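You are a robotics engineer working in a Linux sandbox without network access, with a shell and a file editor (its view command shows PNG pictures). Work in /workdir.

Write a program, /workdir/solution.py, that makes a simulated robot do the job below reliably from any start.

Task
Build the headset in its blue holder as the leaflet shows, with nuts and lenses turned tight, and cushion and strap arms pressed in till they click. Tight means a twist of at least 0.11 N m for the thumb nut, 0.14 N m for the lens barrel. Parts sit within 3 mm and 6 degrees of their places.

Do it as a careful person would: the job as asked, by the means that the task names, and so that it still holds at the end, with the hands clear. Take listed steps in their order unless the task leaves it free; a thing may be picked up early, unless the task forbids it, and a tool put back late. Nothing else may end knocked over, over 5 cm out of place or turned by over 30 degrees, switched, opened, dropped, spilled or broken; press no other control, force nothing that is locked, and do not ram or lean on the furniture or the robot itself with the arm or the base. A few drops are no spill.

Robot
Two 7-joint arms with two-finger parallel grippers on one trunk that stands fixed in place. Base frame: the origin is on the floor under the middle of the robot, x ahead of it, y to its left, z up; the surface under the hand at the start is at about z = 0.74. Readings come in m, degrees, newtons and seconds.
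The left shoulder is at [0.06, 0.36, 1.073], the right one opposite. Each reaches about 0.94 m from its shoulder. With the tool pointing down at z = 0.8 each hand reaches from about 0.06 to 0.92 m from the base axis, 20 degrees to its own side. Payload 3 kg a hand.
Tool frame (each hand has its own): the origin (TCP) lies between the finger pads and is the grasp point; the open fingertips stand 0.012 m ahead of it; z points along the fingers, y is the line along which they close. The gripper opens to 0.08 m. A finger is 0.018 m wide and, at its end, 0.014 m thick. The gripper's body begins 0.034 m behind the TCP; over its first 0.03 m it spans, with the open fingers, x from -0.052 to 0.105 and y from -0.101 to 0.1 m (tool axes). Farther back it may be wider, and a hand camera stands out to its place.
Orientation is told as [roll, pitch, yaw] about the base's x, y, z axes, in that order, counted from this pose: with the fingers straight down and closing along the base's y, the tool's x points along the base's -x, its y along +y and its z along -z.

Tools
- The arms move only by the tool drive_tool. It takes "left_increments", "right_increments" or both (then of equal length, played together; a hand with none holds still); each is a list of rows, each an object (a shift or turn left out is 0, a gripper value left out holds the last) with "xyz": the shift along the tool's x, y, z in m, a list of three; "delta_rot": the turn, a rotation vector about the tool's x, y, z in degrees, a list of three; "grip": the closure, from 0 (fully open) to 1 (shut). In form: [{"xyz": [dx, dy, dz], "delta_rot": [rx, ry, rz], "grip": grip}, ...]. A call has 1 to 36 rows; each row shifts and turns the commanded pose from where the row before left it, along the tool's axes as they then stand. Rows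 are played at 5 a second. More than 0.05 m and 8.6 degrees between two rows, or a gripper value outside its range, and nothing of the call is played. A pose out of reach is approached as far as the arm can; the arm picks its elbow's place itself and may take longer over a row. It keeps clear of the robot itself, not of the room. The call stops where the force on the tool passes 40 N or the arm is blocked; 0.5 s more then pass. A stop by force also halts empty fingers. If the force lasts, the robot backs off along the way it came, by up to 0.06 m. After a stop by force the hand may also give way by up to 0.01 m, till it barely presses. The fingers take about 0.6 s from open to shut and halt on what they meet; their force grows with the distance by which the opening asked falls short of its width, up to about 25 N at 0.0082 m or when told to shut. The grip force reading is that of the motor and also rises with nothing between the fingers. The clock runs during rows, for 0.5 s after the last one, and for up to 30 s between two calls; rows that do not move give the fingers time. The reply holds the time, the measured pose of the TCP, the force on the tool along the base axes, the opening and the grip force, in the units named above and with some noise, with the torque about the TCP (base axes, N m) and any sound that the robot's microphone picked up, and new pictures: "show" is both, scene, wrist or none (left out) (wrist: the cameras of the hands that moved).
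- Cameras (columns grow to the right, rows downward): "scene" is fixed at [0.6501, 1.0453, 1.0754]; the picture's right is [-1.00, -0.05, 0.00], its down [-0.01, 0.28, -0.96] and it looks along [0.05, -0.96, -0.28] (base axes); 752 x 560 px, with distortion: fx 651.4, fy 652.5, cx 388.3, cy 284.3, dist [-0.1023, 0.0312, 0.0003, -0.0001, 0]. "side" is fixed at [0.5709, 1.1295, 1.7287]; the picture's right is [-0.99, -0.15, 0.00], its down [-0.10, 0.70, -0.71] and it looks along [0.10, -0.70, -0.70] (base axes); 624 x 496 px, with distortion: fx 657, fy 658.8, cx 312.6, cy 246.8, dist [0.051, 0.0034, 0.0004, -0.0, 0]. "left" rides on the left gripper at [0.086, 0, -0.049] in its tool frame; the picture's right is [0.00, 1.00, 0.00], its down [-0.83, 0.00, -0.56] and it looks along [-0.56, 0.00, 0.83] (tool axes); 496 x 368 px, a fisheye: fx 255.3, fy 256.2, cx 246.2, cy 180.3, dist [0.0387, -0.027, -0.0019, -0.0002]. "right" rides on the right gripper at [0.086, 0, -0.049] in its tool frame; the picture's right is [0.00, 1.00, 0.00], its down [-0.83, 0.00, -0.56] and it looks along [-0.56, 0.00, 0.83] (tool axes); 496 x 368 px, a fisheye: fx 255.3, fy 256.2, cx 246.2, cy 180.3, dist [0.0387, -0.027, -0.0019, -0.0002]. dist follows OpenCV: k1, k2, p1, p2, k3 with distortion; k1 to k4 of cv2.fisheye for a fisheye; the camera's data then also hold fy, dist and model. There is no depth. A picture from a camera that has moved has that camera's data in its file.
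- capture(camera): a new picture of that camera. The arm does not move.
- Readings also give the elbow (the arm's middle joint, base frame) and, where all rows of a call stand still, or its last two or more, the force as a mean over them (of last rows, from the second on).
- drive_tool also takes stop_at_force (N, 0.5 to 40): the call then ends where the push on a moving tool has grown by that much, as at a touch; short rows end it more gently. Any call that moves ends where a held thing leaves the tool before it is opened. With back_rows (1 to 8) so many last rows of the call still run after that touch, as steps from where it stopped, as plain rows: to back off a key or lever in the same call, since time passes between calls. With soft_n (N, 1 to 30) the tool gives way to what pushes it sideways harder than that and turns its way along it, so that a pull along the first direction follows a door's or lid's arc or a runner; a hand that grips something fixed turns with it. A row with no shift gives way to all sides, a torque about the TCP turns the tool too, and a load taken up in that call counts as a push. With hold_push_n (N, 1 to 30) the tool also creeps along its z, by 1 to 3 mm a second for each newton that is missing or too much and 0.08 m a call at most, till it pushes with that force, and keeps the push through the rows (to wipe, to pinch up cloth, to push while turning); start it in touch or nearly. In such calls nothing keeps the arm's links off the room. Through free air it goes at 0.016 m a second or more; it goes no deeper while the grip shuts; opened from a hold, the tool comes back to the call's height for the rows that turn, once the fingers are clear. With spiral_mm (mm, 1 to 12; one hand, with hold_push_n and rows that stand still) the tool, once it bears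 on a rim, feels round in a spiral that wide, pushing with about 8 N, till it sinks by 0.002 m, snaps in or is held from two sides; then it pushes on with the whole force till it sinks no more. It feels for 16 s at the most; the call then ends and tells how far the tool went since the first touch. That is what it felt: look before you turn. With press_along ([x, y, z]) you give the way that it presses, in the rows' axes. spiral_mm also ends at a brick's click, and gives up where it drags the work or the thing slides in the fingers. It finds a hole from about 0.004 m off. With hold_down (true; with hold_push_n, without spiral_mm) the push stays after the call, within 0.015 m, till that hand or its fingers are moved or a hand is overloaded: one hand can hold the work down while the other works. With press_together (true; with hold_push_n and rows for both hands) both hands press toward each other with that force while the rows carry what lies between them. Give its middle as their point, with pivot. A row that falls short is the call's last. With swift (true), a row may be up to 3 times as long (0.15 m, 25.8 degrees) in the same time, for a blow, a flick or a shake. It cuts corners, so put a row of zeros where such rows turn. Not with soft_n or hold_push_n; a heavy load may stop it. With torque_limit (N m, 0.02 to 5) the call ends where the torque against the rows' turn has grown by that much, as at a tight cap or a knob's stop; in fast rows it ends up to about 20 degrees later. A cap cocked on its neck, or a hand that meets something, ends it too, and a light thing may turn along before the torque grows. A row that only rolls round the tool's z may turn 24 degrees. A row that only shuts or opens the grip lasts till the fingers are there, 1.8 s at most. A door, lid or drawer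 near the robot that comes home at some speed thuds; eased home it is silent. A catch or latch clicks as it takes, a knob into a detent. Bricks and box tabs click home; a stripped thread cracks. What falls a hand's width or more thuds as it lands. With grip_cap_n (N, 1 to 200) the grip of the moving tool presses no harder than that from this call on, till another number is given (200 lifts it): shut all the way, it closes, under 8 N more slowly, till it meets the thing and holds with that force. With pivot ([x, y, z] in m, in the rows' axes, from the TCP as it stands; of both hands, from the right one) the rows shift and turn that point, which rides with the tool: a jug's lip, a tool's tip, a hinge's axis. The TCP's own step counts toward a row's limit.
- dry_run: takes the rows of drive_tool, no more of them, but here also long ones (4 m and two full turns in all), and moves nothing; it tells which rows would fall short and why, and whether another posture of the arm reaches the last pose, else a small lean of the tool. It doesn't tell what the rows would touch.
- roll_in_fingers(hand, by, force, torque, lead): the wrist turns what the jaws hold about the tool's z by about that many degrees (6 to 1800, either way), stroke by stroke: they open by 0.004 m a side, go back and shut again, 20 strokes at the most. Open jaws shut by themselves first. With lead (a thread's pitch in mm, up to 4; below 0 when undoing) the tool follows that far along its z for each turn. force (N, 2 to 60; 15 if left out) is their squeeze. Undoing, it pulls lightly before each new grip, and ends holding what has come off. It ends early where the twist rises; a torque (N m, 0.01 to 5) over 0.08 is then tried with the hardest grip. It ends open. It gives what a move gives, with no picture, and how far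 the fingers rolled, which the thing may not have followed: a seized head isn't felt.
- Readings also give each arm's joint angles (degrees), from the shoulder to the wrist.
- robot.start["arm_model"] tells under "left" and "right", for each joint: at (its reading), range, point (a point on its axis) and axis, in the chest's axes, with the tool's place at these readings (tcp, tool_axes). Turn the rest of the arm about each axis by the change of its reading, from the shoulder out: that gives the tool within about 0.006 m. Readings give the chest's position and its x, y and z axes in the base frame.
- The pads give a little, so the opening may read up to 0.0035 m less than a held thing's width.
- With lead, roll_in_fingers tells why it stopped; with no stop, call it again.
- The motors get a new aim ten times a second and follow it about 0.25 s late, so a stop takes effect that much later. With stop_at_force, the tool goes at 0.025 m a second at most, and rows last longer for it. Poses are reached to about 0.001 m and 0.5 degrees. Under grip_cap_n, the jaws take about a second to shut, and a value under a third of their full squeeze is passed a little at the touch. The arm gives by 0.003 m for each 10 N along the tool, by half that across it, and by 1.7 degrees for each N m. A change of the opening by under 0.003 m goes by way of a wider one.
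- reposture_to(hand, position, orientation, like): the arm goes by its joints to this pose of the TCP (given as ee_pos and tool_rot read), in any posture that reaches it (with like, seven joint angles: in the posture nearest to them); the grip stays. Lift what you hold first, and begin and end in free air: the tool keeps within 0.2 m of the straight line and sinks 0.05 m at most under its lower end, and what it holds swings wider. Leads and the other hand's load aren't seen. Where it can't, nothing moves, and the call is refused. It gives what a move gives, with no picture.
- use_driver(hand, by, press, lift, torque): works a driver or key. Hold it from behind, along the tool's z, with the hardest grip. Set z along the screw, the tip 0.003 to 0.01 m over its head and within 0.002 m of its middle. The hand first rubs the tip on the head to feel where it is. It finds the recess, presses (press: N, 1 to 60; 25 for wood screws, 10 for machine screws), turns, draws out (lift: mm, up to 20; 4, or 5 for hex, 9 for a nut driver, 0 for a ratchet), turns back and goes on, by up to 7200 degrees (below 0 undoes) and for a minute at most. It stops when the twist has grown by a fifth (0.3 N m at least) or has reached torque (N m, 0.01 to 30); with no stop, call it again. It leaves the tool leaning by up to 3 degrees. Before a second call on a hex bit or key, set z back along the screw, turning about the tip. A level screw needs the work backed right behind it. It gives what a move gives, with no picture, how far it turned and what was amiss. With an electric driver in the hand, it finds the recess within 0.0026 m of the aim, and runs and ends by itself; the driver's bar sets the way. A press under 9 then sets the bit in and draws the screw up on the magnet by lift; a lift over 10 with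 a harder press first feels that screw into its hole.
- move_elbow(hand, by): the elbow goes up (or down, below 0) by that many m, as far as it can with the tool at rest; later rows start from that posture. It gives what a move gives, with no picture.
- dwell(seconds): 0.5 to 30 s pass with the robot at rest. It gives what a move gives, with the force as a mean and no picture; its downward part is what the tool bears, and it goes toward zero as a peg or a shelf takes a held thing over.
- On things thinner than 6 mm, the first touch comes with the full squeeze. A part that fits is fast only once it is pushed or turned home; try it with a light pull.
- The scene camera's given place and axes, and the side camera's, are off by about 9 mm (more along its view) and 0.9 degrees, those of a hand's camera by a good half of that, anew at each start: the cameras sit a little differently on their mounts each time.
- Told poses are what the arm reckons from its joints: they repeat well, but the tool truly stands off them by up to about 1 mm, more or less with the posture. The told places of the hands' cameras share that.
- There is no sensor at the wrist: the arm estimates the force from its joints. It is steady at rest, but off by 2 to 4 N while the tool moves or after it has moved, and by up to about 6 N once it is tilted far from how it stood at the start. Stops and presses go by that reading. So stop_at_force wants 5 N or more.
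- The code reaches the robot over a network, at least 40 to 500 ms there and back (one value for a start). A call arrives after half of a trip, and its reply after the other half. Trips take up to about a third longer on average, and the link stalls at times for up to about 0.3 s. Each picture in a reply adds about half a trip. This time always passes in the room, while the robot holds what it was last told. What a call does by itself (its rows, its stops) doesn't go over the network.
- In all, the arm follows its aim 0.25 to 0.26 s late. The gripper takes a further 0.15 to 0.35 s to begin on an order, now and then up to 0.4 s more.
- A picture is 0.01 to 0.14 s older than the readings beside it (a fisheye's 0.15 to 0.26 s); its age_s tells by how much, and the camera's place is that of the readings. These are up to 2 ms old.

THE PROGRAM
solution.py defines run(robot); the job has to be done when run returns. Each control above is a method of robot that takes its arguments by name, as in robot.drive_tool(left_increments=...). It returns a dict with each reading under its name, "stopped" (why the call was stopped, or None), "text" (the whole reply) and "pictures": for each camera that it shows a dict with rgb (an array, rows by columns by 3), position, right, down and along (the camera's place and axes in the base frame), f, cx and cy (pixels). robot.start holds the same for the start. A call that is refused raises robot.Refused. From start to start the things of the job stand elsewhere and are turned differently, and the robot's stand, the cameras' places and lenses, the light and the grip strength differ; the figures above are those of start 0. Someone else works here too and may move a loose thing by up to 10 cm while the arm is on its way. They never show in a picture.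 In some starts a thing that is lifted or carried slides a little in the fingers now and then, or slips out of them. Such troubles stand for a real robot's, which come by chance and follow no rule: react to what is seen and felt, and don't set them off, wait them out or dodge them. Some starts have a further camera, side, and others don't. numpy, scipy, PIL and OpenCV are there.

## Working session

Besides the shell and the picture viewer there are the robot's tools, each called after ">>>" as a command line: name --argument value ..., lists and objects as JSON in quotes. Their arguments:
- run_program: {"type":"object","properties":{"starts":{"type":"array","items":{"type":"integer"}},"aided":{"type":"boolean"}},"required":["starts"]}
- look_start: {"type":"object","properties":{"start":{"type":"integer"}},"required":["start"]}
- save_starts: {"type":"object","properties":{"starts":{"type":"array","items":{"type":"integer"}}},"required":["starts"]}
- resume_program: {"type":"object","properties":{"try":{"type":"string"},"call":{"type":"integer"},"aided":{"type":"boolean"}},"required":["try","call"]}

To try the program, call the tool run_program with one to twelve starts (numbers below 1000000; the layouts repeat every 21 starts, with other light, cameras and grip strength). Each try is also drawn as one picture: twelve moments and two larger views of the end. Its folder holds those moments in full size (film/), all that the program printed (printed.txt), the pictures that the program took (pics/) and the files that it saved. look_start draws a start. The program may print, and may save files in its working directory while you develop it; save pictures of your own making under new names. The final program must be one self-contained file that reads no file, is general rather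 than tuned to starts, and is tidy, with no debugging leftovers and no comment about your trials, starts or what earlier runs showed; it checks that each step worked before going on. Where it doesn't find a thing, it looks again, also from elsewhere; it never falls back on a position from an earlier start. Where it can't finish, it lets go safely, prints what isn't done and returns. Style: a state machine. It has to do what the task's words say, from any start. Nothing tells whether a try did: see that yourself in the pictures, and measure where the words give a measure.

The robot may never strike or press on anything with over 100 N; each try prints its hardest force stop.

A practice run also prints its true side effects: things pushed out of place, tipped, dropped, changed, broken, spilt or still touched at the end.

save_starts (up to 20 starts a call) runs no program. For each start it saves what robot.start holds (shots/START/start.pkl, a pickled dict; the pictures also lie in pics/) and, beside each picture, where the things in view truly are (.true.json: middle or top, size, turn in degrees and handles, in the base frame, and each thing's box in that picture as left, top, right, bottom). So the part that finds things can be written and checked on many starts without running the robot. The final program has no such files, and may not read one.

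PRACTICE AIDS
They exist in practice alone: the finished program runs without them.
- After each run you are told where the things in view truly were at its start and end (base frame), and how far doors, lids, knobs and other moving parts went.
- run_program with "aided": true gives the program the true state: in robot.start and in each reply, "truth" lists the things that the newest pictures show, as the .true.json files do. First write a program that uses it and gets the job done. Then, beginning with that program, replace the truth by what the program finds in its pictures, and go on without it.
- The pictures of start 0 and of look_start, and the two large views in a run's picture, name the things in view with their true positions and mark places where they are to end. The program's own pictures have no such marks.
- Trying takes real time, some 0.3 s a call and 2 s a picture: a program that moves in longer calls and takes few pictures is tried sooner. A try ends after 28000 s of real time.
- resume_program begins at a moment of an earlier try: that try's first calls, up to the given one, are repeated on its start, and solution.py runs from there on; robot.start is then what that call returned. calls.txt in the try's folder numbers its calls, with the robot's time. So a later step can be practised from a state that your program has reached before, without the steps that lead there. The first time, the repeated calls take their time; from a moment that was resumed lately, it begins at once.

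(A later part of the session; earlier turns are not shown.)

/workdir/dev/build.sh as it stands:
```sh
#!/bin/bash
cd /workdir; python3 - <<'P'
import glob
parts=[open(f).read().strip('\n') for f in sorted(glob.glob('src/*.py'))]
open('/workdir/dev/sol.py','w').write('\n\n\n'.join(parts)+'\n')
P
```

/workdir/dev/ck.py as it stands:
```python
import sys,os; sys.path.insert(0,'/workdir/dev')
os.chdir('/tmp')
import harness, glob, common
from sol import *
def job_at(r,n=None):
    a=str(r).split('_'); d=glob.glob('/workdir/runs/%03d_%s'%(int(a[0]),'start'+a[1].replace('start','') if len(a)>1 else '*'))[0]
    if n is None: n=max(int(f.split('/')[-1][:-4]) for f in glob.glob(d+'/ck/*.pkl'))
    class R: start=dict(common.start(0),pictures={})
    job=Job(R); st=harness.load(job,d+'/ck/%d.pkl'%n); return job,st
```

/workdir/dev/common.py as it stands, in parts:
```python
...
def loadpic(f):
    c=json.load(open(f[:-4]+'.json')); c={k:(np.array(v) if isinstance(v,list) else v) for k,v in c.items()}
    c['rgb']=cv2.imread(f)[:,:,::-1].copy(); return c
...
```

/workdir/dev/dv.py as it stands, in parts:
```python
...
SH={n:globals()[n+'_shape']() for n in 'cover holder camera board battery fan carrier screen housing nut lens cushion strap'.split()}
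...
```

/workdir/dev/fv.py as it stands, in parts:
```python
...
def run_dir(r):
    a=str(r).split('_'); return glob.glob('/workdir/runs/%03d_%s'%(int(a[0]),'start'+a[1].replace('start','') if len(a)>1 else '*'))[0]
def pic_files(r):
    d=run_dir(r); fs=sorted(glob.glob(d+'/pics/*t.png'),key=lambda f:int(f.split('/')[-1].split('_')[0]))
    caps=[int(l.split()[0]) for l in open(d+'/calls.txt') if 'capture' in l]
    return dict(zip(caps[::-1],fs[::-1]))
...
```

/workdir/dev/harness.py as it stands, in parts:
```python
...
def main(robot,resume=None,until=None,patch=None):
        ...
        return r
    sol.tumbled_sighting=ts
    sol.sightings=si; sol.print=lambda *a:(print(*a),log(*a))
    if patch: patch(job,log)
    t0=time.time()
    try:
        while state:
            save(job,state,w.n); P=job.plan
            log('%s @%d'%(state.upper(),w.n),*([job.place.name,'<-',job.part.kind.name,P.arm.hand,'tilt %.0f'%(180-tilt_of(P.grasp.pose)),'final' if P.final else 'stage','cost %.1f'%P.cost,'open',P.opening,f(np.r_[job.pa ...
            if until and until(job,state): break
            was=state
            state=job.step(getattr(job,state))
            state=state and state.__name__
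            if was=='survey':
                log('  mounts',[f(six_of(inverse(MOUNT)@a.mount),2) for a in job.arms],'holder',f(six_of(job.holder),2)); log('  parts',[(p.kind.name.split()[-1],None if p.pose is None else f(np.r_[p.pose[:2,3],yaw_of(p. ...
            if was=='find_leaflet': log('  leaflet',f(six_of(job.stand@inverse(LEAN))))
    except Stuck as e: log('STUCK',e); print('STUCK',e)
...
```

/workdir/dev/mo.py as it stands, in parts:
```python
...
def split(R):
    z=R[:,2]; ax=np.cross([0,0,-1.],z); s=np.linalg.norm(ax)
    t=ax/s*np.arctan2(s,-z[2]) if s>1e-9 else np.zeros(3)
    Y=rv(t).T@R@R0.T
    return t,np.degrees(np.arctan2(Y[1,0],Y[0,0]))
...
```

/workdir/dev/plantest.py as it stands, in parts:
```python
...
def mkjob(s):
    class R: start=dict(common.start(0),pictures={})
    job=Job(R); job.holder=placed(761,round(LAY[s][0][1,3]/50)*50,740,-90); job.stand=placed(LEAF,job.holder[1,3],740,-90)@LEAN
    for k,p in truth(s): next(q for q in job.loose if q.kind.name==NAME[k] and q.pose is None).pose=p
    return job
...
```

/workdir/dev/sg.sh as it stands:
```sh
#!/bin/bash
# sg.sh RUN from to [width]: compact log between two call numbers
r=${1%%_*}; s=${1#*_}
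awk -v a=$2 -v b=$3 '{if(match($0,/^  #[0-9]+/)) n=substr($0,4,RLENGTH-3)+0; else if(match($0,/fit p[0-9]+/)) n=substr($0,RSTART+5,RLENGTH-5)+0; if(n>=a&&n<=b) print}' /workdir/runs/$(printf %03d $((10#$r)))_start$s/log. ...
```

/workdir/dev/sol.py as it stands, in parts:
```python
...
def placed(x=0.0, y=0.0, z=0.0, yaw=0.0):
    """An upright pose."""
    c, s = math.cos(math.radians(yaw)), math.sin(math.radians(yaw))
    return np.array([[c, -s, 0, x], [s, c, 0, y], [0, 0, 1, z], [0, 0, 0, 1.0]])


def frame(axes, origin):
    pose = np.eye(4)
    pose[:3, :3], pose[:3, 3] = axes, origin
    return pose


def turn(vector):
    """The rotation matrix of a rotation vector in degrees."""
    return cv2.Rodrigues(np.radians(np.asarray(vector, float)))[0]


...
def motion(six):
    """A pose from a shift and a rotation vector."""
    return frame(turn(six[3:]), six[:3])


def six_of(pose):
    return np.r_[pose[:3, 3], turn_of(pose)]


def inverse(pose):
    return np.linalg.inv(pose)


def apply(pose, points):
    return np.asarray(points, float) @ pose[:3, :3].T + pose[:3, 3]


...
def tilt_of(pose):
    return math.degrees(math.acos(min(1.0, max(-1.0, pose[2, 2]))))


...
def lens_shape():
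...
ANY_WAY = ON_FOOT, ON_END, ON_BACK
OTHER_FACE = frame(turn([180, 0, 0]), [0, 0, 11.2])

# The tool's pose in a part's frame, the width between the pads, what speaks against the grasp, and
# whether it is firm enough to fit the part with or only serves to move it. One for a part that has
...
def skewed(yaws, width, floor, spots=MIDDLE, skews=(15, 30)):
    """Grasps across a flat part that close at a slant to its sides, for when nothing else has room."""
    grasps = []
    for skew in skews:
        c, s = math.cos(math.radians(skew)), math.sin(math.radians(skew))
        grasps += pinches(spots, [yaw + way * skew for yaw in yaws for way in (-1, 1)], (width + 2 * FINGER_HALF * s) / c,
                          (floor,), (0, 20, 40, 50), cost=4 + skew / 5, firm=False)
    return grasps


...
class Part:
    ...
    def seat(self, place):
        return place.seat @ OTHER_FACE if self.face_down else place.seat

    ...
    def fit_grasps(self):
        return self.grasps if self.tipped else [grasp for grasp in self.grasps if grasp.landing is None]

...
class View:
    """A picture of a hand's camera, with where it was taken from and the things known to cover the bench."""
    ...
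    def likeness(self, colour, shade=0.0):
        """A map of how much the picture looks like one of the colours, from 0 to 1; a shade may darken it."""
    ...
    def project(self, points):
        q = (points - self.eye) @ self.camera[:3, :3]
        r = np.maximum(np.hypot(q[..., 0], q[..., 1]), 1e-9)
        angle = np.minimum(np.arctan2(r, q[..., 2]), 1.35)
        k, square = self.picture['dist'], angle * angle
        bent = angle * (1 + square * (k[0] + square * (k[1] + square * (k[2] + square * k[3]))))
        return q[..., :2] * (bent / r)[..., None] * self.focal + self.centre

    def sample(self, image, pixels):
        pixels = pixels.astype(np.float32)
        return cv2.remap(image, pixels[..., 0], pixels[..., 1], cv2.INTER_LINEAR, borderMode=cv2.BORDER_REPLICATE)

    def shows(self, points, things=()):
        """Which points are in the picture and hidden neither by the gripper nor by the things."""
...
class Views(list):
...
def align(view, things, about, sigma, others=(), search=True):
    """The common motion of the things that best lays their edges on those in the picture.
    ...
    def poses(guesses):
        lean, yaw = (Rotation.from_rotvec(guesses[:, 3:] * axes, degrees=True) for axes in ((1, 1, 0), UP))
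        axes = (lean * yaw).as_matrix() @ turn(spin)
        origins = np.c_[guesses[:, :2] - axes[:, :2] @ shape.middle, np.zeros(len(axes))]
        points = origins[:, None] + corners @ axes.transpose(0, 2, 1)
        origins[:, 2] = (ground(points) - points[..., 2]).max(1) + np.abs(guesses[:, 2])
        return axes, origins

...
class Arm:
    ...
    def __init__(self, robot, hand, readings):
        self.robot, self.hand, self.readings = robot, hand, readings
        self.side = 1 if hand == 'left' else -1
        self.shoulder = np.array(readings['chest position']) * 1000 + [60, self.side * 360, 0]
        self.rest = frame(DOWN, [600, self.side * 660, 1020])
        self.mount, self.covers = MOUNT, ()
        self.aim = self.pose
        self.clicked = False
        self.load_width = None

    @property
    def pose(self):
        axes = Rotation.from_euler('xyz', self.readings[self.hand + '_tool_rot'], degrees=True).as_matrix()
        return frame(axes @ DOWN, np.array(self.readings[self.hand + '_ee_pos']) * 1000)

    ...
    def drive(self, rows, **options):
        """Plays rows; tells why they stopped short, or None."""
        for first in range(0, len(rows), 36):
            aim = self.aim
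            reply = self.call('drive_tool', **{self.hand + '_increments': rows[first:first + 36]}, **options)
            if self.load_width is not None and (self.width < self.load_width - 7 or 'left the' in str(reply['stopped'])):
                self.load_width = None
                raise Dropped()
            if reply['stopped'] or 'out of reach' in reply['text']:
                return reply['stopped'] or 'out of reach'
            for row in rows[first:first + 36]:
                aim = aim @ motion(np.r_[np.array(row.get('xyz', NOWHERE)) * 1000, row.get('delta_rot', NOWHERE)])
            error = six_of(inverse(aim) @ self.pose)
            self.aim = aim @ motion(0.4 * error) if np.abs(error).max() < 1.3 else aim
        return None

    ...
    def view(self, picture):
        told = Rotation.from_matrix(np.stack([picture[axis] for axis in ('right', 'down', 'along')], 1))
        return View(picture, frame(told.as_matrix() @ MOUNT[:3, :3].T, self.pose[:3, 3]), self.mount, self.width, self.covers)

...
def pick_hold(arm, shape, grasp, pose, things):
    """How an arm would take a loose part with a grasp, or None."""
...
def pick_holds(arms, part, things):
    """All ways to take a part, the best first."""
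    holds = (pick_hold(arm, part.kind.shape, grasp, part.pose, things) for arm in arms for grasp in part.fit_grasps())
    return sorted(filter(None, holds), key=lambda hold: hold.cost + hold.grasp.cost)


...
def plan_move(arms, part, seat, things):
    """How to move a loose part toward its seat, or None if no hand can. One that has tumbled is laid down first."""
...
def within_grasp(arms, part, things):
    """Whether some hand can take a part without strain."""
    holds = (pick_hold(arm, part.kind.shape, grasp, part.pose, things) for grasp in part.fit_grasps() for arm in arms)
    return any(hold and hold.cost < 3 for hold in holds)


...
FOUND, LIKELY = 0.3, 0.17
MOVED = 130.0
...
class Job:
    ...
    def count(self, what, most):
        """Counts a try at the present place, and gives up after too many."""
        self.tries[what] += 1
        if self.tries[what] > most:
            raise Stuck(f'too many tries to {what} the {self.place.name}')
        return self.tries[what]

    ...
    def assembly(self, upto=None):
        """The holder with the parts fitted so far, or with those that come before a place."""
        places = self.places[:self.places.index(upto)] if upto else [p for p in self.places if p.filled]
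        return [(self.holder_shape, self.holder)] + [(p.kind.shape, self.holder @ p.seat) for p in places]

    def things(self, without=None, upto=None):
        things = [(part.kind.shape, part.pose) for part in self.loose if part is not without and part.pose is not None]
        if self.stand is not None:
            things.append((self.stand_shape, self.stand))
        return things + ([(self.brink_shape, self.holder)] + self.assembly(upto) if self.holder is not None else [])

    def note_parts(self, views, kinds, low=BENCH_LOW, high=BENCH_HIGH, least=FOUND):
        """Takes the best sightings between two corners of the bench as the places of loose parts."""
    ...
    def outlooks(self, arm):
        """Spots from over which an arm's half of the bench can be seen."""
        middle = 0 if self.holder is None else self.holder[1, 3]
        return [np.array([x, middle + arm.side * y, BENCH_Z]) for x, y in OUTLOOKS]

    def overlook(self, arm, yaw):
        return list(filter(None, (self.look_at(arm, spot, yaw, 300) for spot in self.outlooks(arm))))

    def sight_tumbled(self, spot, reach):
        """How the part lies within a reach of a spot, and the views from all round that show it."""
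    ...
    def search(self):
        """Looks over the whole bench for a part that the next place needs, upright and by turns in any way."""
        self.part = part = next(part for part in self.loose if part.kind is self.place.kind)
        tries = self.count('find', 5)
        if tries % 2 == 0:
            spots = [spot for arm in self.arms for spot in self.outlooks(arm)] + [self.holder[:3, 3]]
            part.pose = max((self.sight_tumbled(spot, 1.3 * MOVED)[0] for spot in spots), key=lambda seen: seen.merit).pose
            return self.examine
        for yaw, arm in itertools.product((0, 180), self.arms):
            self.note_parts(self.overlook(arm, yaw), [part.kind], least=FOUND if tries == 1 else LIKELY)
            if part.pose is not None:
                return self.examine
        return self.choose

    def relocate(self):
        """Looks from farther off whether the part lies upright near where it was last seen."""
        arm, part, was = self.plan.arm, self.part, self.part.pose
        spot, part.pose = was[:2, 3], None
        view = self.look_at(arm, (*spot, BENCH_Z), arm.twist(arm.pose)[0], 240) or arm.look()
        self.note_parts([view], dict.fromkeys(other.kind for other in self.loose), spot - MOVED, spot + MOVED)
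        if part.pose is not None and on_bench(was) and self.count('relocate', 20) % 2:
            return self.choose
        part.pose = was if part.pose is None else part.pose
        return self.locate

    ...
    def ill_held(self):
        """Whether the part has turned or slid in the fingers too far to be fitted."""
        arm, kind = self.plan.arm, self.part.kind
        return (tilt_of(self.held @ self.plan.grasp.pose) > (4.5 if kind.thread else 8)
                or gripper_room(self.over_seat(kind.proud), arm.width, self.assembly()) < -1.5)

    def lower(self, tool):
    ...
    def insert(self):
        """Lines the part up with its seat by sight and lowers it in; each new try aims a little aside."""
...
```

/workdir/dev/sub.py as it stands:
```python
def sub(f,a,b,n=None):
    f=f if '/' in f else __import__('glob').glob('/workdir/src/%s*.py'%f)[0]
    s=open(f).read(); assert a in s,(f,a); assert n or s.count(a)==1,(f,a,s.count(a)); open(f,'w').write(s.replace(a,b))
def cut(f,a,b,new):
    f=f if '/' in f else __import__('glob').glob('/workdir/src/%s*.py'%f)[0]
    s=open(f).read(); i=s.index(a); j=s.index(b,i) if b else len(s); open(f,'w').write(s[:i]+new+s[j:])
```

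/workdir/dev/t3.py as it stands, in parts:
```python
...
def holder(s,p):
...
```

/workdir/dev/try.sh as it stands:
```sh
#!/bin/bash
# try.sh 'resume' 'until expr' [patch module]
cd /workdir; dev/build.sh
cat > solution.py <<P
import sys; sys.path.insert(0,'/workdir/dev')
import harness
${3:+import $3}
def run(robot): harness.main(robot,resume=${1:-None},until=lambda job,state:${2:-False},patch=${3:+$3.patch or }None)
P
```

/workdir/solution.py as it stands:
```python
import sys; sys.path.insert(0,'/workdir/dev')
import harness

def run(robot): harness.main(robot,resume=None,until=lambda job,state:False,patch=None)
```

```bash
cd /workdir; cat > dev/anyview.py <<'E'
"""any picture of a run as a View"""
import sys; sys.path.insert(0,'/workdir/dev')
from fv import *
import functools
@functools.cache
def mounts(r):
    l=[l for l in open(run_dir(r)+'/log.txt') if l.startswith('  mounts')][0]
    m=[np.array(x.split(),float) for x in re.findall(r'\[([-0-9. ]+)\]',l)]
    return {'left':MOUNT@motion(m[0]),'right':MOUNT@motion(m[1])},motion(m[2])
@functools.cache
def widths(r):
    out={}
    for l in open(run_dir(r)+'/log.txt'):
        m=re.match(r'  #(\d+) \S+ ([LR]) .* w([\d.]+) F',l)
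        if m: out[int(m[1])]=(m[2],float(m[3]))
    return out
def anyview(r,n):
    f=pic_files(r)[n]; p=common.loadpic(f); hand='left' if f.endswith('left.png') else 'right'; M,H=mounts(r)
    R=Rotation.from_matrix(np.stack([p[a] for a in('right','down','along')],1)).as_matrix()@MOUNT[:3,:3].T
    tool=frame(R,p['position']*1e3-R@MOUNT[:3,3]); W=widths(r); w=[W[k][1] for k in sorted(W) if k<=n and W[k][0]==hand[0].upper()]
    return View(p,tool,M[hand],w[-1] if w else 80,[(SH['holder'],H)])
def parts_of(view,shape,pose,others=()):
    return {c:round(float(np.where(view.shows(apply(pose,P),others),view.sample(view.likeness(c),view.project(apply(pose,P))[None])[0],.25).mean()),2) for c,P in shape.swatches.items()}
E
python3 - <<'E'
import sys; sys.path.insert(0,'/workdir/dev')
from anyview import *
sh=lens_shape()
for n in [k for k in pic_files('42_67') if k<12]+[315,319,329,331,333]:
    v=anyview('42_67',n); g=placed(537,-480,740)
    fit=align(v,[(sh,g)],g,(2.5,2.5,.3,.1,.1,.01)); p=fit.change@g
    v.likeness('dark')
    print(n,'%.2f'%fit.support,fit.count,p[:2,3].round(1),parts_of(v,sh,p),[v.sample(v.tones,v.project(apply(p,sh.swatches[c]))[None])[0].mean(0).round(2) for c in('dark','teal')])
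E
ls runs/042_start67 runs/042_start67/pics | head -20
```

```text
11 0.00 0 [ 537. -480.] {'teal': 0.25, 'dark': 0.25, 'bench': 0.25} [array([ 0.08, -0.  ,  0.  ], dtype=float32), array([-0., -0.,  0.], dtype=float32)]
9 0.00 0 [ 537. -480.] {'teal': 0.25, 'dark': 0.25, 'bench': 0.25} [array([ 0.15,  0.01, -0.01], dtype=float32), array([ 0.15,  0.01, -0.02], dtype=float32)]
7 0.48 133 [ 537.5 -479.2] {'teal': 0.46, 'dark': 0.8, 'bench': 0.47} [array([-0.77, -0.03,  0.06], dtype=float32), array([-0.24, -0.26,  0.16], dtype=float32)]
5 0.00 0 [ 537. -480.] {'teal': 0.25, 'dark': 0.25, 'bench': 0.25} [array([0.33, 0.01, 0.  ], dtype=float32), array([0.33, 0.01, 0.  ], dtype=float32)]
3 0.33 120 [ 537.8 -481.1] {'teal': 0.47, 'dark': 0.54, 'bench': 0.58} [array([-0.38, -0.01,  0.04], dtype=float32), array([-0.13, -0.23,  0.15], dtype=float32)]
315 0.36 120 [ 536.5 -481.6] {'teal': 0.35, 'dark': 0.66, 'bench': 0.53} [array([-0.45,  0.  ,  0.06], dtype=float32), array([-0.12, -0.22,  0.14], dtype=float32)]
319 0.47 133 [ 537.6 -478.9] {'teal': 0.46, 'dark': 0.76, 'bench': 0.42} [array([-0.76, -0.03,  0.06], dtype=float32), array([-0.27, -0.26,  0.17], dtype=float32)]
329 0.39 133 [ 538.8 -481.1] {'teal': 0.58, 'dark': 0.53, 'bench': 0.54} [array([-0.37, -0.07,  0.06], dtype=float32), array([-0.06, -0.15,  0.12], dtype=float32)]
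331 0.54 78 [ 536.2 -481.9] {'teal': 0.53, 'dark': 0.36, 'bench': 0.47} [array([-0.22, -0.08,  0.07], dtype=float32), array([-0.04, -0.14,  0.1 ], dtype=float32)]
333 0.45 133 [ 538.8 -480.6] {'teal': 0.5, 'dark': 0.68, 'bench': 0.46} [array([-0.72, -0.08,  0.07], dtype=float32), array([-0.2 , -0.24,  0.16], dtype=float32)]
runs/042_start67:
calls.txt
ck
film
film.png
fits.pkl
log.txt
pics
printed.txt
solution.py
tumbled.pkl

runs/042_start67/pics:
000_left.json
000_left.png
000_right.json
000_right.png
000_scene.json
000_scene.png
000_side.json
```

```bash
cd /workdir; dev/sg.sh 42_67 440 501 190 | grep -v "^fit\|^seen"; echo; dev/sg.sh 42_68 420 446 190 | grep -v "^fit\|^seen"
```

```text
#440 1471s L 3r  [620.0 87.5 778.6] [0.2 45.2 59.4] w38.4 F [-2.2 -0.7 -0.5] 
#441 1473s L 7r saf=8.0 [619.9 87.4 757.0] [0.1 45.2 59.4] w38.4 F [-2.0 -1.7 0.7] 
#442 1475s L 2r  [619.8 87.4 757.1] [0.2 45.2 59.9] w24.3 F [-1.4 -1.1 -0.3] 
CARRY @443
#444 1483s L 31r  [669.4 60.7 908.4] pg[0.40 -90.56 55.90 -0.13 0.09 0.01] w24.3 F [-0.1 -0.3 -2.2] 
#446 1486s L 7r  [760.1 62.1 930.4] pg[0.17 -0.35 77.99 -0.02 -0.03 0.13] w24.3 F [-1.2 -0.3 -3.1] 
#447 1489s L 10r saf=12.0 [760.4 61.9 886.9] pg[0.38 -0.05 34.49 -0.02 -0.03 0.13] w24.3 F [-0.6 -2.1 -0.9] 
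INSERT @447
#449 1492s L 2r  [760.7 62.1 878.5] pg[0.08 0.02 26.03 0.06 0.02 0.19] w24.3 F [-2.0 -2.6 -1.8] 
#450 1496s L 16r saf=8.0 [760.7 61.7 853.3] pg[0.51 0.02 0.86 0.06 -0.08 0.19] w24.3 F [-2.8 -4.1 2.1] heard: snap
CLICK @451
#452 1498s L 2r  [760.7 61.6 853.3] pg[0.62 -0.01 0.96 0.01 -0.05 0.20] w24.3 F [-1.1 -4.7 -5.1] 
#453 1500s L 2r  [760.6 61.5 854.5] [-0.2 -44.8 -89.5] w34.6 F [-0.6 -2.8 -3.3] 
INSPECT @453
#454 1501s L 4r  [760.5 61.5 895.1] [-0.2 -44.8 -89.5] w34.6 F [1.4 -0.1 -2.8] 
APPROACH @455 right strap arm <- strap arm right tilt 20 stage cost 7.5 open 61.08627194983187 [650.8 -50.9 740.0 -75.4 0.0] 
#456 1511s L 24r  [598.4 660.2 1018.8] [-0.2 -0.1 0.0] w34.6 F [-1.9 -1.9 -2.8] 
#457 1517s R 27r  [645.7 -40.0 803.7] [-0.4 20.1 144.4] w61.2 F [1.7 0.4 1.5] 
PICK @458
#459 1519s R 3r  [650.4 -39.3 779.4] [-0.2 20.0 144.8] w61.2 F [0.5 -1.5 1.8] 
#460 1522s R 7r saf=8.0 [650.7 -39.5 757.7] [-0.2 20.0 144.8] w61.2 F [1.7 -1.1 0.5] 
#461 1524s R 2r  [646.8 -39.4 757.8] [0.1 19.7 143.6] w34.6 F [-9.7 -3.0 2.8] 
SET_DOWN @462
#463 1532s R 35r  [617.1 -98.0 785.5] pg[0.59 0.52 27.68 0.27 0.04 0.52] w24.3 F [0.0 -0.4 1.2] 
RECOVER @463
#464 1534s R 3r  [617.8 -98.0 815.2] [0.4 19.9 -35.4] w24.3 F [-0.5 -1.3 0.0] 
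LOCATE @464
#465 1538s R 18r  [604.9 -96.4 911.7] [0.0 15.2 44.6] w80.2 F [0.5 -0.1 0.1] heard: thud
#467 1544s R 19r  [618.2 -95.7 911.5] [0.0 14.9 144.9] w80.2 F [1.3 -0.5 0.5] 
#469 1552s R 33r  [606.1 -83.6 911.7] [0.0 15.1 -55.0] w80.2 F [0.4 -0.1 0.2] 
TUMBLED [466, 468, 470] strap arm merit 0.58 FAR [619.6 -98.6 745.4] yaw 151 tilt 0 flat
badge 0.65
EXAMINE @470
#471 1581s R 20r  [601.6 -116.3 833.4] [-0.2 -9.9 45.0] w80.2 F [0.3 -0.9 2.6] 
#473 1586s R 18r  [640.0 -113.2 833.5] [0.1 -10.1 144.9] w80.2 F [0.1 -0.3 -0.8] 
#475 1594s R 32r  [604.7 -77.7 834.5] [-0.2 -10.0 -54.8] w80.2 F [2.4 -1.0 -0.3] 
TUMBLED [472, 474, 476] strap arm merit 0.50 NEAR [619.7 -98.2 745.4] yaw 151 tilt 0 flat
badge 0.79
APPROACH @476 right strap arm <- strap arm right tilt 45 final cost 0.6 open 38.5 [619.4 -98.1 740.0 151.3 0.0] 
#477 1616s R 36r  [600.1 -87.4 801.9] [-0.2 45.1 150.9] w38.0 F [2.4 -0.1 0.3] 
#478 1617s R 1r  [600.0 -87.4 801.9] [-0.2 45.1 150.9] w38.0 F [2.2 -0.2 0.3] 
RELOCATE @479
#480 1621s R 10r  [627.5 -101.8 896.3] [-0.1 14.9 151.1] w80.2 F [1.0 0.1 0.1] 
APPROACH @481 right strap arm <- strap arm right tilt 45 final cost 0.6 open 38.5 [615.7 -9.3 740.0 151.5 0.0] 
#482 1626s R 11r  [587.5 6.3 801.7] [0.1 45.2 151.6] w38.8 F [2.7 -0.9 2.4] 
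PICK @483
#484 1628s R 3r  [587.2 6.8 778.9] [0.1 45.2 151.6] w38.8 F [2.6 0.0 1.4] 
#485 1630s R 7r saf=8.0 [587.8 7.0 757.1] [-0.1 44.7 151.4] w38.8 F [1.4 -0.4 1.3] 
#486 1632s R 2r  [587.9 7.0 757.2] [-0.1 44.7 151.4] w24.3 F [1.6 -0.6 1.4] 
CARRY @487
#488 1639s R 25r  [671.5 -160.1 919.9] pg[-0.09 -90.19 56.14 -0.03 -0.10 -0.19] w24.3 F [-0.6 -0.1 0.0] 
#490 1642s R 7r  [760.6 -159.8 941.6] pg[-0.32 -0.21 77.68 0.17 0.21 0.01] w24.3 F [-2.2 -0.6 -0.6] 
#491 1645s R 10r saf=12.0 [760.8 -160.2 898.2] pg[0.31 -0.23 34.16 -0.18 -0.19 0.06] w24.3 F [-1.0 -1.1 1.9] 
INSERT @491
#493 1647s R 2r  [761.3 -161.1 889.9] pg[0.37 0.05 25.92 0.07 0.06 0.08] w24.3 F [-1.5 0.4 1.8] 
#494 1651s R 15r saf=8.0 [761.1 -161.5 863.9] pg[0.65 -0.12 -0.01 0.14 0.26 0.11] w24.3 F [-1.4 1.1 5.7] heard: snap
CLICK @495
#496 1653s R 2r  [760.7 -162.0 863.9] pg[1.21 -0.49 0.07 0.15 0.29 0.01] w24.3 F [0.0 3.1 3.5] 
#497 1655s R 2r  [760.6 -161.9 864.6] [-0.4 -44.4 90.4] w34.2 F [-0.8 -0.1 1.7] 
INSPECT @497
#498 1657s R 4r  [760.8 -161.8 904.1] [-0.4 -44.4 90.4] w34.2 F [-1.1 1.2 0.0] 
FINISH @499
#500 1660s L 5r  [600.0 659.8 1019.7] [-0.2 -0.1 0.0] w34.6 F [-1.5 -1.7 -2.0] 
#501 1665s R 22r  [600.4 -659.9 1021.4] [0.0 0.2 0.2] w34.2 F [0.2 0.1 -0.9] 
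The headset is built.

#420 1042s L 2r  [759.6 110.1 900.3] pg[0.44 -0.01 26.28 -0.11 -0.12 0.12] w24.2 F [2.4 3.3 -0.7] 
#421 1046s L 16r saf=8.0 [760.2 110.1 876.8] pg[0.30 0.65 2.72 0.03 0.08 -0.03] w24.2 F [-0.2 2.5 5.2] heard: snap
CLICK @422
#423 1048s L 2r  [760.1 109.6 876.8] pg[2.28 0.49 0.99 -0.14 -2.09 0.02] w24.2 F [0.9 3.4 -3.3] 
#424 1050s L 2r  [760.5 109.3 877.3] [-0.3 -45.6 -89.4] w34.3 F [2.7 3.2 0.2] 
INSPECT @424
#425 1052s L 4r  [760.6 108.7 918.0] [-0.3 -45.5 -89.4] w34.3 F [2.7 2.3 -2.7] 
APPROACH @426 right strap arm <- strap arm right tilt 20 stage cost 7.1 open 61.08627194983187 [663.3 6.6 740.0 -109.5 0.0] 
#427 1060s L 23r  [599.6 660.1 1019.9] [0.0 0.0 -0.2] w34.3 F [1.9 0.2 -1.8] 
#428 1068s R 36r  [652.7 -23.1 800.4] [0.3 20.0 -149.5] w60.8 F [0.5 0.0 0.4] 
PICK @429
#430 1070s R 3r  [655.2 -23.5 778.9] [0.3 20.0 -149.5] w60.8 F [1.7 -2.9 -0.4] 
#431 1072s R 7r saf=8.0 [655.0 -22.7 757.0] [0.3 20.0 -149.5] w60.8 F [1.5 -2.1 0.6] 
#432 1074s R 2r  [647.9 -17.5 758.1] [-0.3 19.4 -147.2] w38.2 F [-15.0 1.5 6.3] 
SET_DOWN @433
#434 1076s R 28r  [648.3 -17.8 784.0] pg[-54.32 51.04 25.86 0.09 0.62 124.12] w0.0 F [-0.4 -0.3 0.0] STOP 4: the held thing left the tool cmd=meas
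STOPPED stopped in row 4 (right hand): the held thing left the tool; the commanded pose is now the measured one
RECOVER @434
#435 1078s R 3r  [648.4 -18.7 814.0] [-0.8 19.2 -147.1] w0.0 F [-0.7 -1.3 3.2] 
LOCATE @435
#436 1085s R 35r  [601.9 -660.9 1019.3] [0.1 0.0 0.3] w0.0 F [0.4 0.9 -0.6] 
#437 1091s L 24r  [652.9 11.4 912.2] [0.3 15.1 -45.0] w80.0 F [2.7 0.1 0.3] 
#439 1096s L 19r  [655.7 -2.5 911.3] [0.1 14.7 54.9] w80.0 F [2.7 2.4 -1.1] 
#441 1104s L 33r  [667.3 9.2 911.8] [0.2 15.1 -145.2] w80.0 F [1.9 0.3 -0.9] 
TUMBLED [438, 440, 442] strap arm merit 0.52 FAR [648.5 6.6 745.4] yaw -124 tilt 0 flat
badge 0.75
EXAMINE @442
#443 1132s L 20r  [630.0 24.1 834.0] [-0.2 -9.9 -44.9] w80.0 F [1.7 -0.1 -0.2] 
#445 1137s L 18r  [633.7 -13.8 833.4] [0.1 -10.1 54.9] w80.0 F [0.4 -0.1 1.0] 
```

```bash
cd /workdir; cat dev/plantest.py | head -60; python3 - <<'E'
import sys; sys.path.insert(0,'/workdir/dev')
from ck import *
for r,n in (('42_67',455),('42_68',426)):
    job,st=job_at(r,n); part=job.part; th=job.things(part)
    H=pick_holds(job.arms,part,th)
    for h in H[:8]: print(r,h.arm.hand,'%.1f'%h.cost,'%.1f'%h.grasp.cost,h.grasp.width,h.opening,h.grasp.pose[:3,3].round(1),round(180-tilt_of(h.grasp.pose)))
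    part.grasps=[g for g in part.grasps if g.width<25]
    p=plan_move(job.arms,part,job.holder@part.seat(job.place),th); print('->',p.cost,p.final,p.arm.hand,p.opening,p.grasp.pose[:3,3].round(1))
E
```

```text
from dv import *
import time,sys,sol
LAY=pickle.load(open('/workdir/dev/layouts.pkl','rb'))
NAME={'board':'main board','battery':'battery','fan':'fan','carrier':'screen carrier','housing':'visor housing','camera':'camera module','screen':'eye screen','nut':'thumb nut','lens':'lens barrel','strap':'strap arm','cushion':'face cushion'}
import os; LEAF=float(os.environ.get('LEAF',955))
def mkjob(s):
    class R: start=dict(common.start(0),pictures={})
    job=Job(R); job.holder=placed(761,round(LAY[s][0][1,3]/50)*50,740,-90); job.stand=placed(LEAF,job.holder[1,3],740,-90)@LEAN
    for k,p in truth(s): next(q for q in job.loose if q.kind.name==NAME[k] and q.pose is None).pose=p
    return job
if __name__=='__main__':
  for s in map(int,sys.argv[1:]):
    t0=time.time(); job=mkjob(s); out=[]
    for it in range(60):
        try:
            t1=time.time(); st=job.choose()
            if st.__name__=='finish': break
            if st.__name__!='approach': raise Stuck(st.__name__)
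        except Stuck as e:
            job.part=next(p for p in job.loose if p.kind is job.place.kind); out.append('!!%s NONE %s!!'%(job.part.kind.name,job.part.pose is not None and six_of(job.part.pose)[[0,1,5]].round())); job.place.filled=True; job.loose.remove(job.part); continue
        P=job.plan
        if not P.final or P.cost>=3 or time.time()-t1>5: out.append('%s:%s%d/%.0f%s%s'%(job.part.kind.name.split()[-1][:3],P.arm.hand[0].upper(),P.grasp.tilt,P.cost,'' if P.final else '>(%d,%d)'%tuple(P.goal[:2,3]),'' if time.time()-t1<5 else '{%.0fs}'%(time.time()-t1)))
        if P.final: job.place.filled=True; job.loose.remove(job.part)
        else: job.part.pose=P.goal; job.part.moves+=1
    print(s,'y%d'%job.holder[1,3],' '.join(out),'%.0fs'%(time.time()-t0),flush=True)
42_67 right 0.8 12.2 47.08627194983187 61.08627194983187 [-10.8  -0.7  17.4] 20
42_67 right 0.2 12.8 47.08627194983187 61.08627194983187 [-11.5  -1.2  18. ] 40
42_67 left 1.0 12.2 47.08627194983187 61.08627194983187 [-10.8  -0.7  17.4] 20
42_67 left 0.9 12.8 47.08627194983187 61.08627194983187 [-11.5  -1.2  18. ] 40Traceback (most recent call last):
  File "<stdin>", line 8, in <module>
AttributeError: 'NoneType' object has no attribute 'cost'
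```

```bash
cd /workdir; cat dev/sub.py; python3 - <<'E'
import sys; sys.path.insert(0,'dev')
from sub import *
sub('35',"OTHER_FACE = frame(turn([180, 0, 0]), [0, 0, 11.2])\n","OTHER_FACE = frame(turn([180, 0, 0]), [0, 0, 11.2])\nLAST_RESORT = 20.0\n")
sub('35',"cost=4 + skew / 5, firm=False","cost=LAST_RESORT + skew / 5, firm=False")
sub('60',"""    holds = (pick_hold(arm, part.kind.shape, grasp, part.pose, things) for grasp in part.fit_grasps() for arm in arms)
""","""    grasps = [grasp for grasp in part.fit_grasps() if grasp.cost < LAST_RESORT]
    holds = (pick_hold(arm, part.kind.shape, grasp, part.pose, things) for grasp in grasps for arm in arms)
""")
sub('50',"""        self.clicked = False
        self.load_width = None
""","""        self.clicked = self.loaded = False
""")
sub('50',"""            if self.load_width is not None and (self.width < self.load_width - 7 or 'left the' in str(reply['stopped'])):
                self.load_width = None
""","""            if self.loaded and self.width < 0.5:
                self.loaded = False
""")
sub('50',"""        self.load_width = None
        self.drive([{'grip'""","""        self.loaded = False
        self.drive([{'grip'""")
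sub('50',"""        self.load_width = None
        wind""","""        wind""")
E
grep -n "load_width" src/* dev/p*.py; grep -n "left the" runs/0[34]*/log.txt | grep "  #" | sed 's/q\[.*\] / /' | cut -c1-200 | awk '{for(i=1;i<=NF;i++) if($i ~ /^w[0-9]/) printf "%s %s %s; ", $1,$2,$i}'
```

```text
def sub(f,a,b,n=None):
    f=f if '/' in f else __import__('glob').glob('/workdir/src/%s*.py'%f)[0]
    s=open(f).read(); assert a in s,(f,a); assert n or s.count(a)==1,(f,a,s.count(a)); open(f,'w').write(s.replace(a,b))
def cut(f,a,b,new):
    f=f if '/' in f else __import__('glob').glob('/workdir/src/%s*.py'%f)[0]
    s=open(f).read(); i=s.index(a); j=s.index(b,i) if b else len(s); open(f,'w').write(s[:i]+new+s[j:])
src/70_job.py:340:                self.held, arm.load_width = inverse(arm.pose) @ (pose if merit > 0.12 else part.pose), arm.width
src/70_job.py:475:        self.part.pose, self.held, arm.load_width = self.plan.goal, None, None
dev/p8.py:14:                w=arm.load_width; raw(arm,poses[:i+4],{i:arm.width+7}); arm.load_width=w; arm.drive([{'grip':1.0},STILL]); return None
runs/031_start51/log.txt:636: #376 w0.0; runs/035_start57/log.txt:260: #151 w0.0; runs/035_start60/log.txt:848: #456 w28.1; runs/035_start60/log.txt:853: #459 w28.1; runs/042_start65/log.txt:432: #261 w15.2; runs/042_start68/log.txt:479: #287 w29.3; runs/042_start68/log.txt:737: #434 w0.0; 
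```

```bash
cd /workdir; dev/sg.sh 35_60 452 460 200; python3 - <<'E'
import sys; sys.path.insert(0,'dev')
from sub import *
sub('50',"if self.loaded and self.width < 0.5:","if self.loaded and (self.width < 0.5 or 'left the' in str(reply['stopped'])):")
sub('70',"self.held, arm.load_width = inverse(arm.pose) @ (pose if merit > 0.12 else part.pose), arm.width","self.held, arm.loaded = inverse(arm.pose) @ (pose if merit > 0.12 else part.pose), True")
sub('70',"self.part.pose, self.held, arm.load_width = self.plan.goal, None, None","self.part.pose, self.held, arm.loaded = self.plan.goal, None, False")
sub('70',"""        return (tilt_of(self.held @ self.plan.grasp.pose) > (4.5 if kind.thread else 8)
""","""        return (tilt_of(self.held @ self.plan.grasp.pose) > (4.5 if kind.thread else 8)
                or arm.width < self.plan.grasp.width - 5
""")
cut('70',"        tries = self.count('find', 5)\n","    def relocate(self)",'''        if self.count('find', 5) % 2:
            views = [view for yaw in (0, 180) for arm in self.arms for view in self.overlook(arm, yaw)]
            self.note_parts(views, [part.kind], least=LIKELY)
        else:
            spots = [spot for arm in self.arms for spot in self.outlooks(arm)] + [self.holder[:3, 3]]
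            part.pose = max((self.sight_tumbled(spot, 1.3 * MOVED)[0] for spot in spots), key=lambda seen: seen.merit).pose
        return self.choose if part.pose is None else self.examine

''')
sub('/workdir/dev/p8.py',"w=arm.load_width; raw(arm,poses[:i+4],{i:arm.width+7}); arm.load_width=w;","arm.loaded=False; raw(arm,poses[:i+4],{i:arm.width+7}); arm.loaded=True;")
sub('/workdir/dev/plantest.py',"P.grasp.tilt","180-tilt_of(P.grasp.pose)")
E
dev/build.sh; cd dev; (OMP_NUM_THREADS=1 python3 plantest.py 0 1 2 3 4 5 6 7 8 9 10 > /tmp/a.txt 2>&1 &  OMP_NUM_THREADS=1 python3 plantest.py 11 12 13 14 15 16 17 18 19 20 > /tmp/b.txt 2>&1; wait); cat /tmp/a.txt /tmp/b.txt
```

```text
#452 1029s L 30r  [760.2 172.6 811.8] [0.0 0.2 164.4] w13.9 F [-0.2 0.5 -1.6] 
#453 1037s L 30r  [760.3 172.0 811.2] [-0.1 -0.3 164.2] w13.9 F [0.9 -1.8 -0.7] 
#454 1045s L 30r  [760.4 172.5 811.4] [0.0 0.2 164.5] w13.9 F [1.2 -1.6 0.1] 
#455 1053s L 30r  [760.8 172.4 811.0] [0.0 0.2 164.3] w14.2 F [0.7 -0.8 2.4] 
#456 1059s L 30r  [761.0 173.1 809.5] [0.4 0.2 -5.8] w28.1 F [2.3 -0.3 1.1] STOP 22: the held thing left the tool cmd=meas
STOPPED stopped in row 22 (left hand): the held thing left the tool; the commanded pose is now the measured one
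#457 1066s L 22r  [760.2 172.1 810.9] [-0.1 0.3 164.0] w14.4 F [0.7 -0.8 2.5] 
TRUE thumb nut [0.761, 0.172, 0.797] yaw 146.0 tilt 176 [0.788, 0.806]
fit p458 thumb nut sup 0.33 n50 [0.08 0.08 0.39 -0.00 0.00 0.00]
#459 1073s L 30r  [759.9 171.0 809.6] [0.2 -0.1 28.3] w28.1 F [-0.4 0.7 0.1] STOP 21: the held thing left the tool cmd=meas
STOPPED stopped in row 21 (left hand): the held thing left the tool; the commanded pose is now the measured one
#460 1078s L 20r  [761.1 173.4 808.8] [0.2 0.0 163.9] w14.6 F [-1.8 0.4 1.1] 
TRUE thumb nut [0.76, 0.173, 0.797] yaw -173.0 tilt 180 [0.788, 0.805]
0 y100 nut:L30/2>(610,-70) arm:R0/4>(650,-350) bar:R0/0>(630,-10) bar:R0/0>(590,-110) 11s
1 y0 arm:L0/4>(610,-90) car:L19/4>(770,230) scr:L10/2>(610,210) hou:R10/4>(690,210) bar:L0/3 12s
2 y50 arm:R0/3>(630,70) car:L30/3>(750,250) scr:L40/3 hou:R10/4>(790,-330) arm:L0/1>(570,210) 17s
3 y-50 arm:R0/1>(590,-390) car:L40/4>(650,130) scr:L30/4>(710,130) nut:R0/0>(630,-110) 12s
4 y-50 scr:L30/3>(590,-250) arm:R0/1>(590,-370) car:L10/4>(710,130) scr:L19/1>(670,130) 12s
5 y0 arm:L19/2>(690,210) fan:L10/2>(630,-10) scr:L40/7>(650,150) nut:R0/0>(630,-50) nut:R19/4>(630,-50) 14s
6 y50 arm:R0/1>(670,-410) nut:R0/0>(590,-150) 9s
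7 y50 bar:R40/5>(610,290) arm:R0/1>(610,10) bat:L19/2>(710,230) hou:R0/5>(770,-450) nut:R0/0>(650,70) nut:R40/1>(790,-190) bar:R0/3>(570,-50) 13s
8 y100 arm:R0/2>(630,-30) car:L40/5>(790,350) hou:R40/2>(610,270) nut:R0/0>(590,-130) 14s
9 y50 arm:R0/1>(770,-370) scr:L30/3 hou:R19/2>(610,250) bar:R0/2>(590,-110) 10s
10 y-50 arm:R0/1>(630,-210) boa:L10/3 fan:L10/2>(630,70) car:L19/2>(690,130) scr:L10/1>(650,170) hou:R19/4>(790,-530) nut:R0/0>(630,30) 14s
11 y0 nut:R30/2>(630,-70) fan:L10/5 car:L19/1>(750,230) hou:R0/4>(750,-390) bar:R0/2>(590,-110) arm:L0/1>(570,150) arm:L40/4>(590,-10) 22s
12 y-50 arm:R0/1>(590,-250) mod:L40/4 fan:L10/2>(630,150) car:L30/2>(690,130) scr:L10/1>(590,150) hou:R10/4>(790,-450) arm:L0/1>(590,30) 17s
13 y50 car:L19/3>(750,310) hou:R19/4>(790,-370) arm:L0/1>(610,110) arm:L0/1>(610,-70) 16s
14 y-50 arm:L0/3>(670,110) mod:L19/6 fan:R19/4 scr:L10/1>(610,170) nut:R0/0>(570,-110) 15s
15 y50 arm:L0/4>(610,90) fan:L30/5 car:L19/4>(750,250) nut:R0/0>(570,-210) 12s
16 y150 arm:L0/3>(610,-30) car:L40/2>(730,370) hou:R40/4 arm:L0/1>(610,90) 11s
17 y50 arm:R0/2>(610,170) car:L19/3>(770,290) bar:R0/2>(590,-90) arm:L0/1>(630,190) 13s
18 y100 scr:L30/3>(590,-90) car:L19/3>(770,310) nut:R0/0>(610,-110) arm:R19/15>(610,70) 19s
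19 y-50 arm:R0/2>(570,-430) car:L19/4>(630,90) scr:L10/1>(630,50) 12s
20 y0 bat:L30/6>(750,230) fan:L10/5 car:L19/4>(750,250) 9s
```

```bash
cd /workdir/dev; python3 - <<'E'
from plantest import *
job=mkjob(18); print(six_of(job.holder))
for p in job.loose: print(p.kind.name,six_of(p.pose)[[0,1,5]].round())
for p in job.loose:
    if p.kind.name=='strap arm':
        place=job.places[-1]
        print(six_of(p.pose)[[0,1,5]].round(),within_grasp(job.arms,p,job.assembly(place)))
        for nm,th in (('now',job.things(p)),('asm',job.assembly(place)),('asm+brink',job.assembly(place)+[(job.brink_shape,job.holder)])):
            H=pick_holds(job.arms,p,th); print(' ',nm,[(h.arm.hand[0],round(h.cost,1),round(h.grasp.cost,1),h.grasp.pose[:3,3].round().tolist()) for h in H[:3]])
E
grep -n "def brink_shape" -A10 ../src/30_models.py
```

```text
[761. 100. 740.   0.   0. -90.]
camera module [838. 266. 169.]
camera module [ 814.  324. -133.]
main board [760. 481. 101.]
fan [624. 553. 135.]
battery [713. 289.  22.]
screen carrier [876. 446. -83.]
eye screen [ 860.  147. -146.]
eye screen [626. 260.  41.]
visor housing [ 839. -159.  -88.]
thumb nut [ 772. -367.  -41.]
thumb nut [ 578.  -22. -106.]
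lens barrel [654. -24.  53.]
lens barrel [ 604. -191.  -95.]
face cushion [ 710. -184.  -85.]
strap arm [587. 131.  77.]
strap arm [660. 139. -76.]
[587. 131.  77.] True
  now [('l', 0.2, 0.0, [5.0, 0.0, 15.0]), ('l', 0.2, 0.0, [-12.0, 0.0, 15.0]), ('l', 0.2, 0.0, [22.0, 0.0, 15.0])]
  asm [('l', 0.2, 0.0, [5.0, 0.0, 15.0]), ('l', 0.2, 0.0, [-12.0, 0.0, 15.0]), ('l', 0.2, 0.0, [22.0, 0.0, 15.0])]
  asm+brink [('l', 0.2, 0.0, [5.0, 0.0, 15.0]), ('l', 0.2, 0.0, [-12.0, 0.0, 15.0]), ('l', 0.2, 0.0, [22.0, 0.0, 15.0])]
[660. 139. -76.] True
  now [('l', 2.0, 0.6, [22.0, 0.0, 19.0]), ('r', 2.2, 0.6, [22.0, 0.0, 19.0]), ('l', 0.2, 3.0, [-50.0, 0.0, 15.0])]
  asm [('l', 2.1, 4.3, [-52.0, 0.0, 18.0]), ('r', 0.7, 28.2, [-11.0, -1.0, 17.0]), ('r', 0.5, 28.8, [-11.0, -1.0, 18.0])]
  asm+brink [('l', 2.1, 4.3, [-52.0, 0.0, 18.0]), ('r', 0.7, 28.2, [-11.0, -1.0, 17.0]), ('r', 0.5, 28.8, [-11.0, -1.0, 18.0])]
230:def brink_shape():
231-    """What lies beyond the edges of the bench, in the holder's frame."""
232-    shape = Shape(1000.0, cell=4.0)
233-    shape.prism(rectangle(0, 50, 1700, 900), -40, -1, [rectangle(0, 80, 1184, 640)])
234-    return shape.finish()
```

```bash
cd /workdir; python3 - <<'E'
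import sys; sys.path.insert(0,'dev')
from sub import *
sub('35',"LAST_RESORT = 20.0\n","")
sub('35',"cost=LAST_RESORT + skew / 5, firm=False","cost=20 + skew / 5, firm=False")
cut('60',"    grasps = [grasp for grasp in part.fit_grasps() if grasp.cost < LAST_RESORT]\n",None,"""    holds = (pick_hold(arm, part.kind.shape, grasp, part.pose, things) for grasp in part.fit_grasps() for arm in arms)
    return any(hold and hold.cost + max(0, hold.grasp.cost - 2.5) < 3 for hold in holds)
""")
E
dev/build.sh; cd dev; (OMP_NUM_THREADS=1 python3 plantest.py 0 1 2 3 4 5 6 7 8 9 10 > /tmp/a2.txt 2>&1 &  OMP_NUM_THREADS=1 python3 plantest.py 11 12 13 14 15 16 17 18 19 20 > /tmp/b2.txt 2>&1; wait); diff <(cat /tmp/a.txt /tmp/b.txt | sed 's/ [0-9]*s$//') <(cat /tmp/a2.txt /tmp/b2.txt| sed 's/ [0-9]*s$//') | grep "^>"
```

```text
> 2 y50 car:L30/3>(790,430) arm:R0/3>(630,70) scr:L40/3 hou:R10/4>(790,-330) arm:L0/1>(570,210)
> 3 y-50 car:L40/7>(770,390) arm:R19/1>(590,-330) scr:L30/4>(710,130) nut:R0/0>(630,-110)
> 12 y-50 arm:R0/1>(590,-250){5s} mod:L40/4 fan:L10/2>(630,150) car:L30/2>(690,130) scr:L10/1>(590,150) hou:R10/4>(790,-450) arm:L0/1>(590,30)
> 18 y100 scr:L30/3>(590,-90) arm:L0/3>(610,330) car:L19/3>(790,310) nut:R0/0>(610,-110)
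> 19 y-50 arm:R0/2>(570,-430){5s} car:L19/4>(630,90) scr:L10/1>(630,50)
```

```bash
cd /workdir; echo '{"*":[99,1,2],"from":0.1,"flip45":["battery","left eye screen","left lens barrel"],"flip52":["fan","screen carrier","right eye screen"]}' > dev/drops.json; dev/try.sh None "job.places[12].filled" p9
```

```text
(no output)
```

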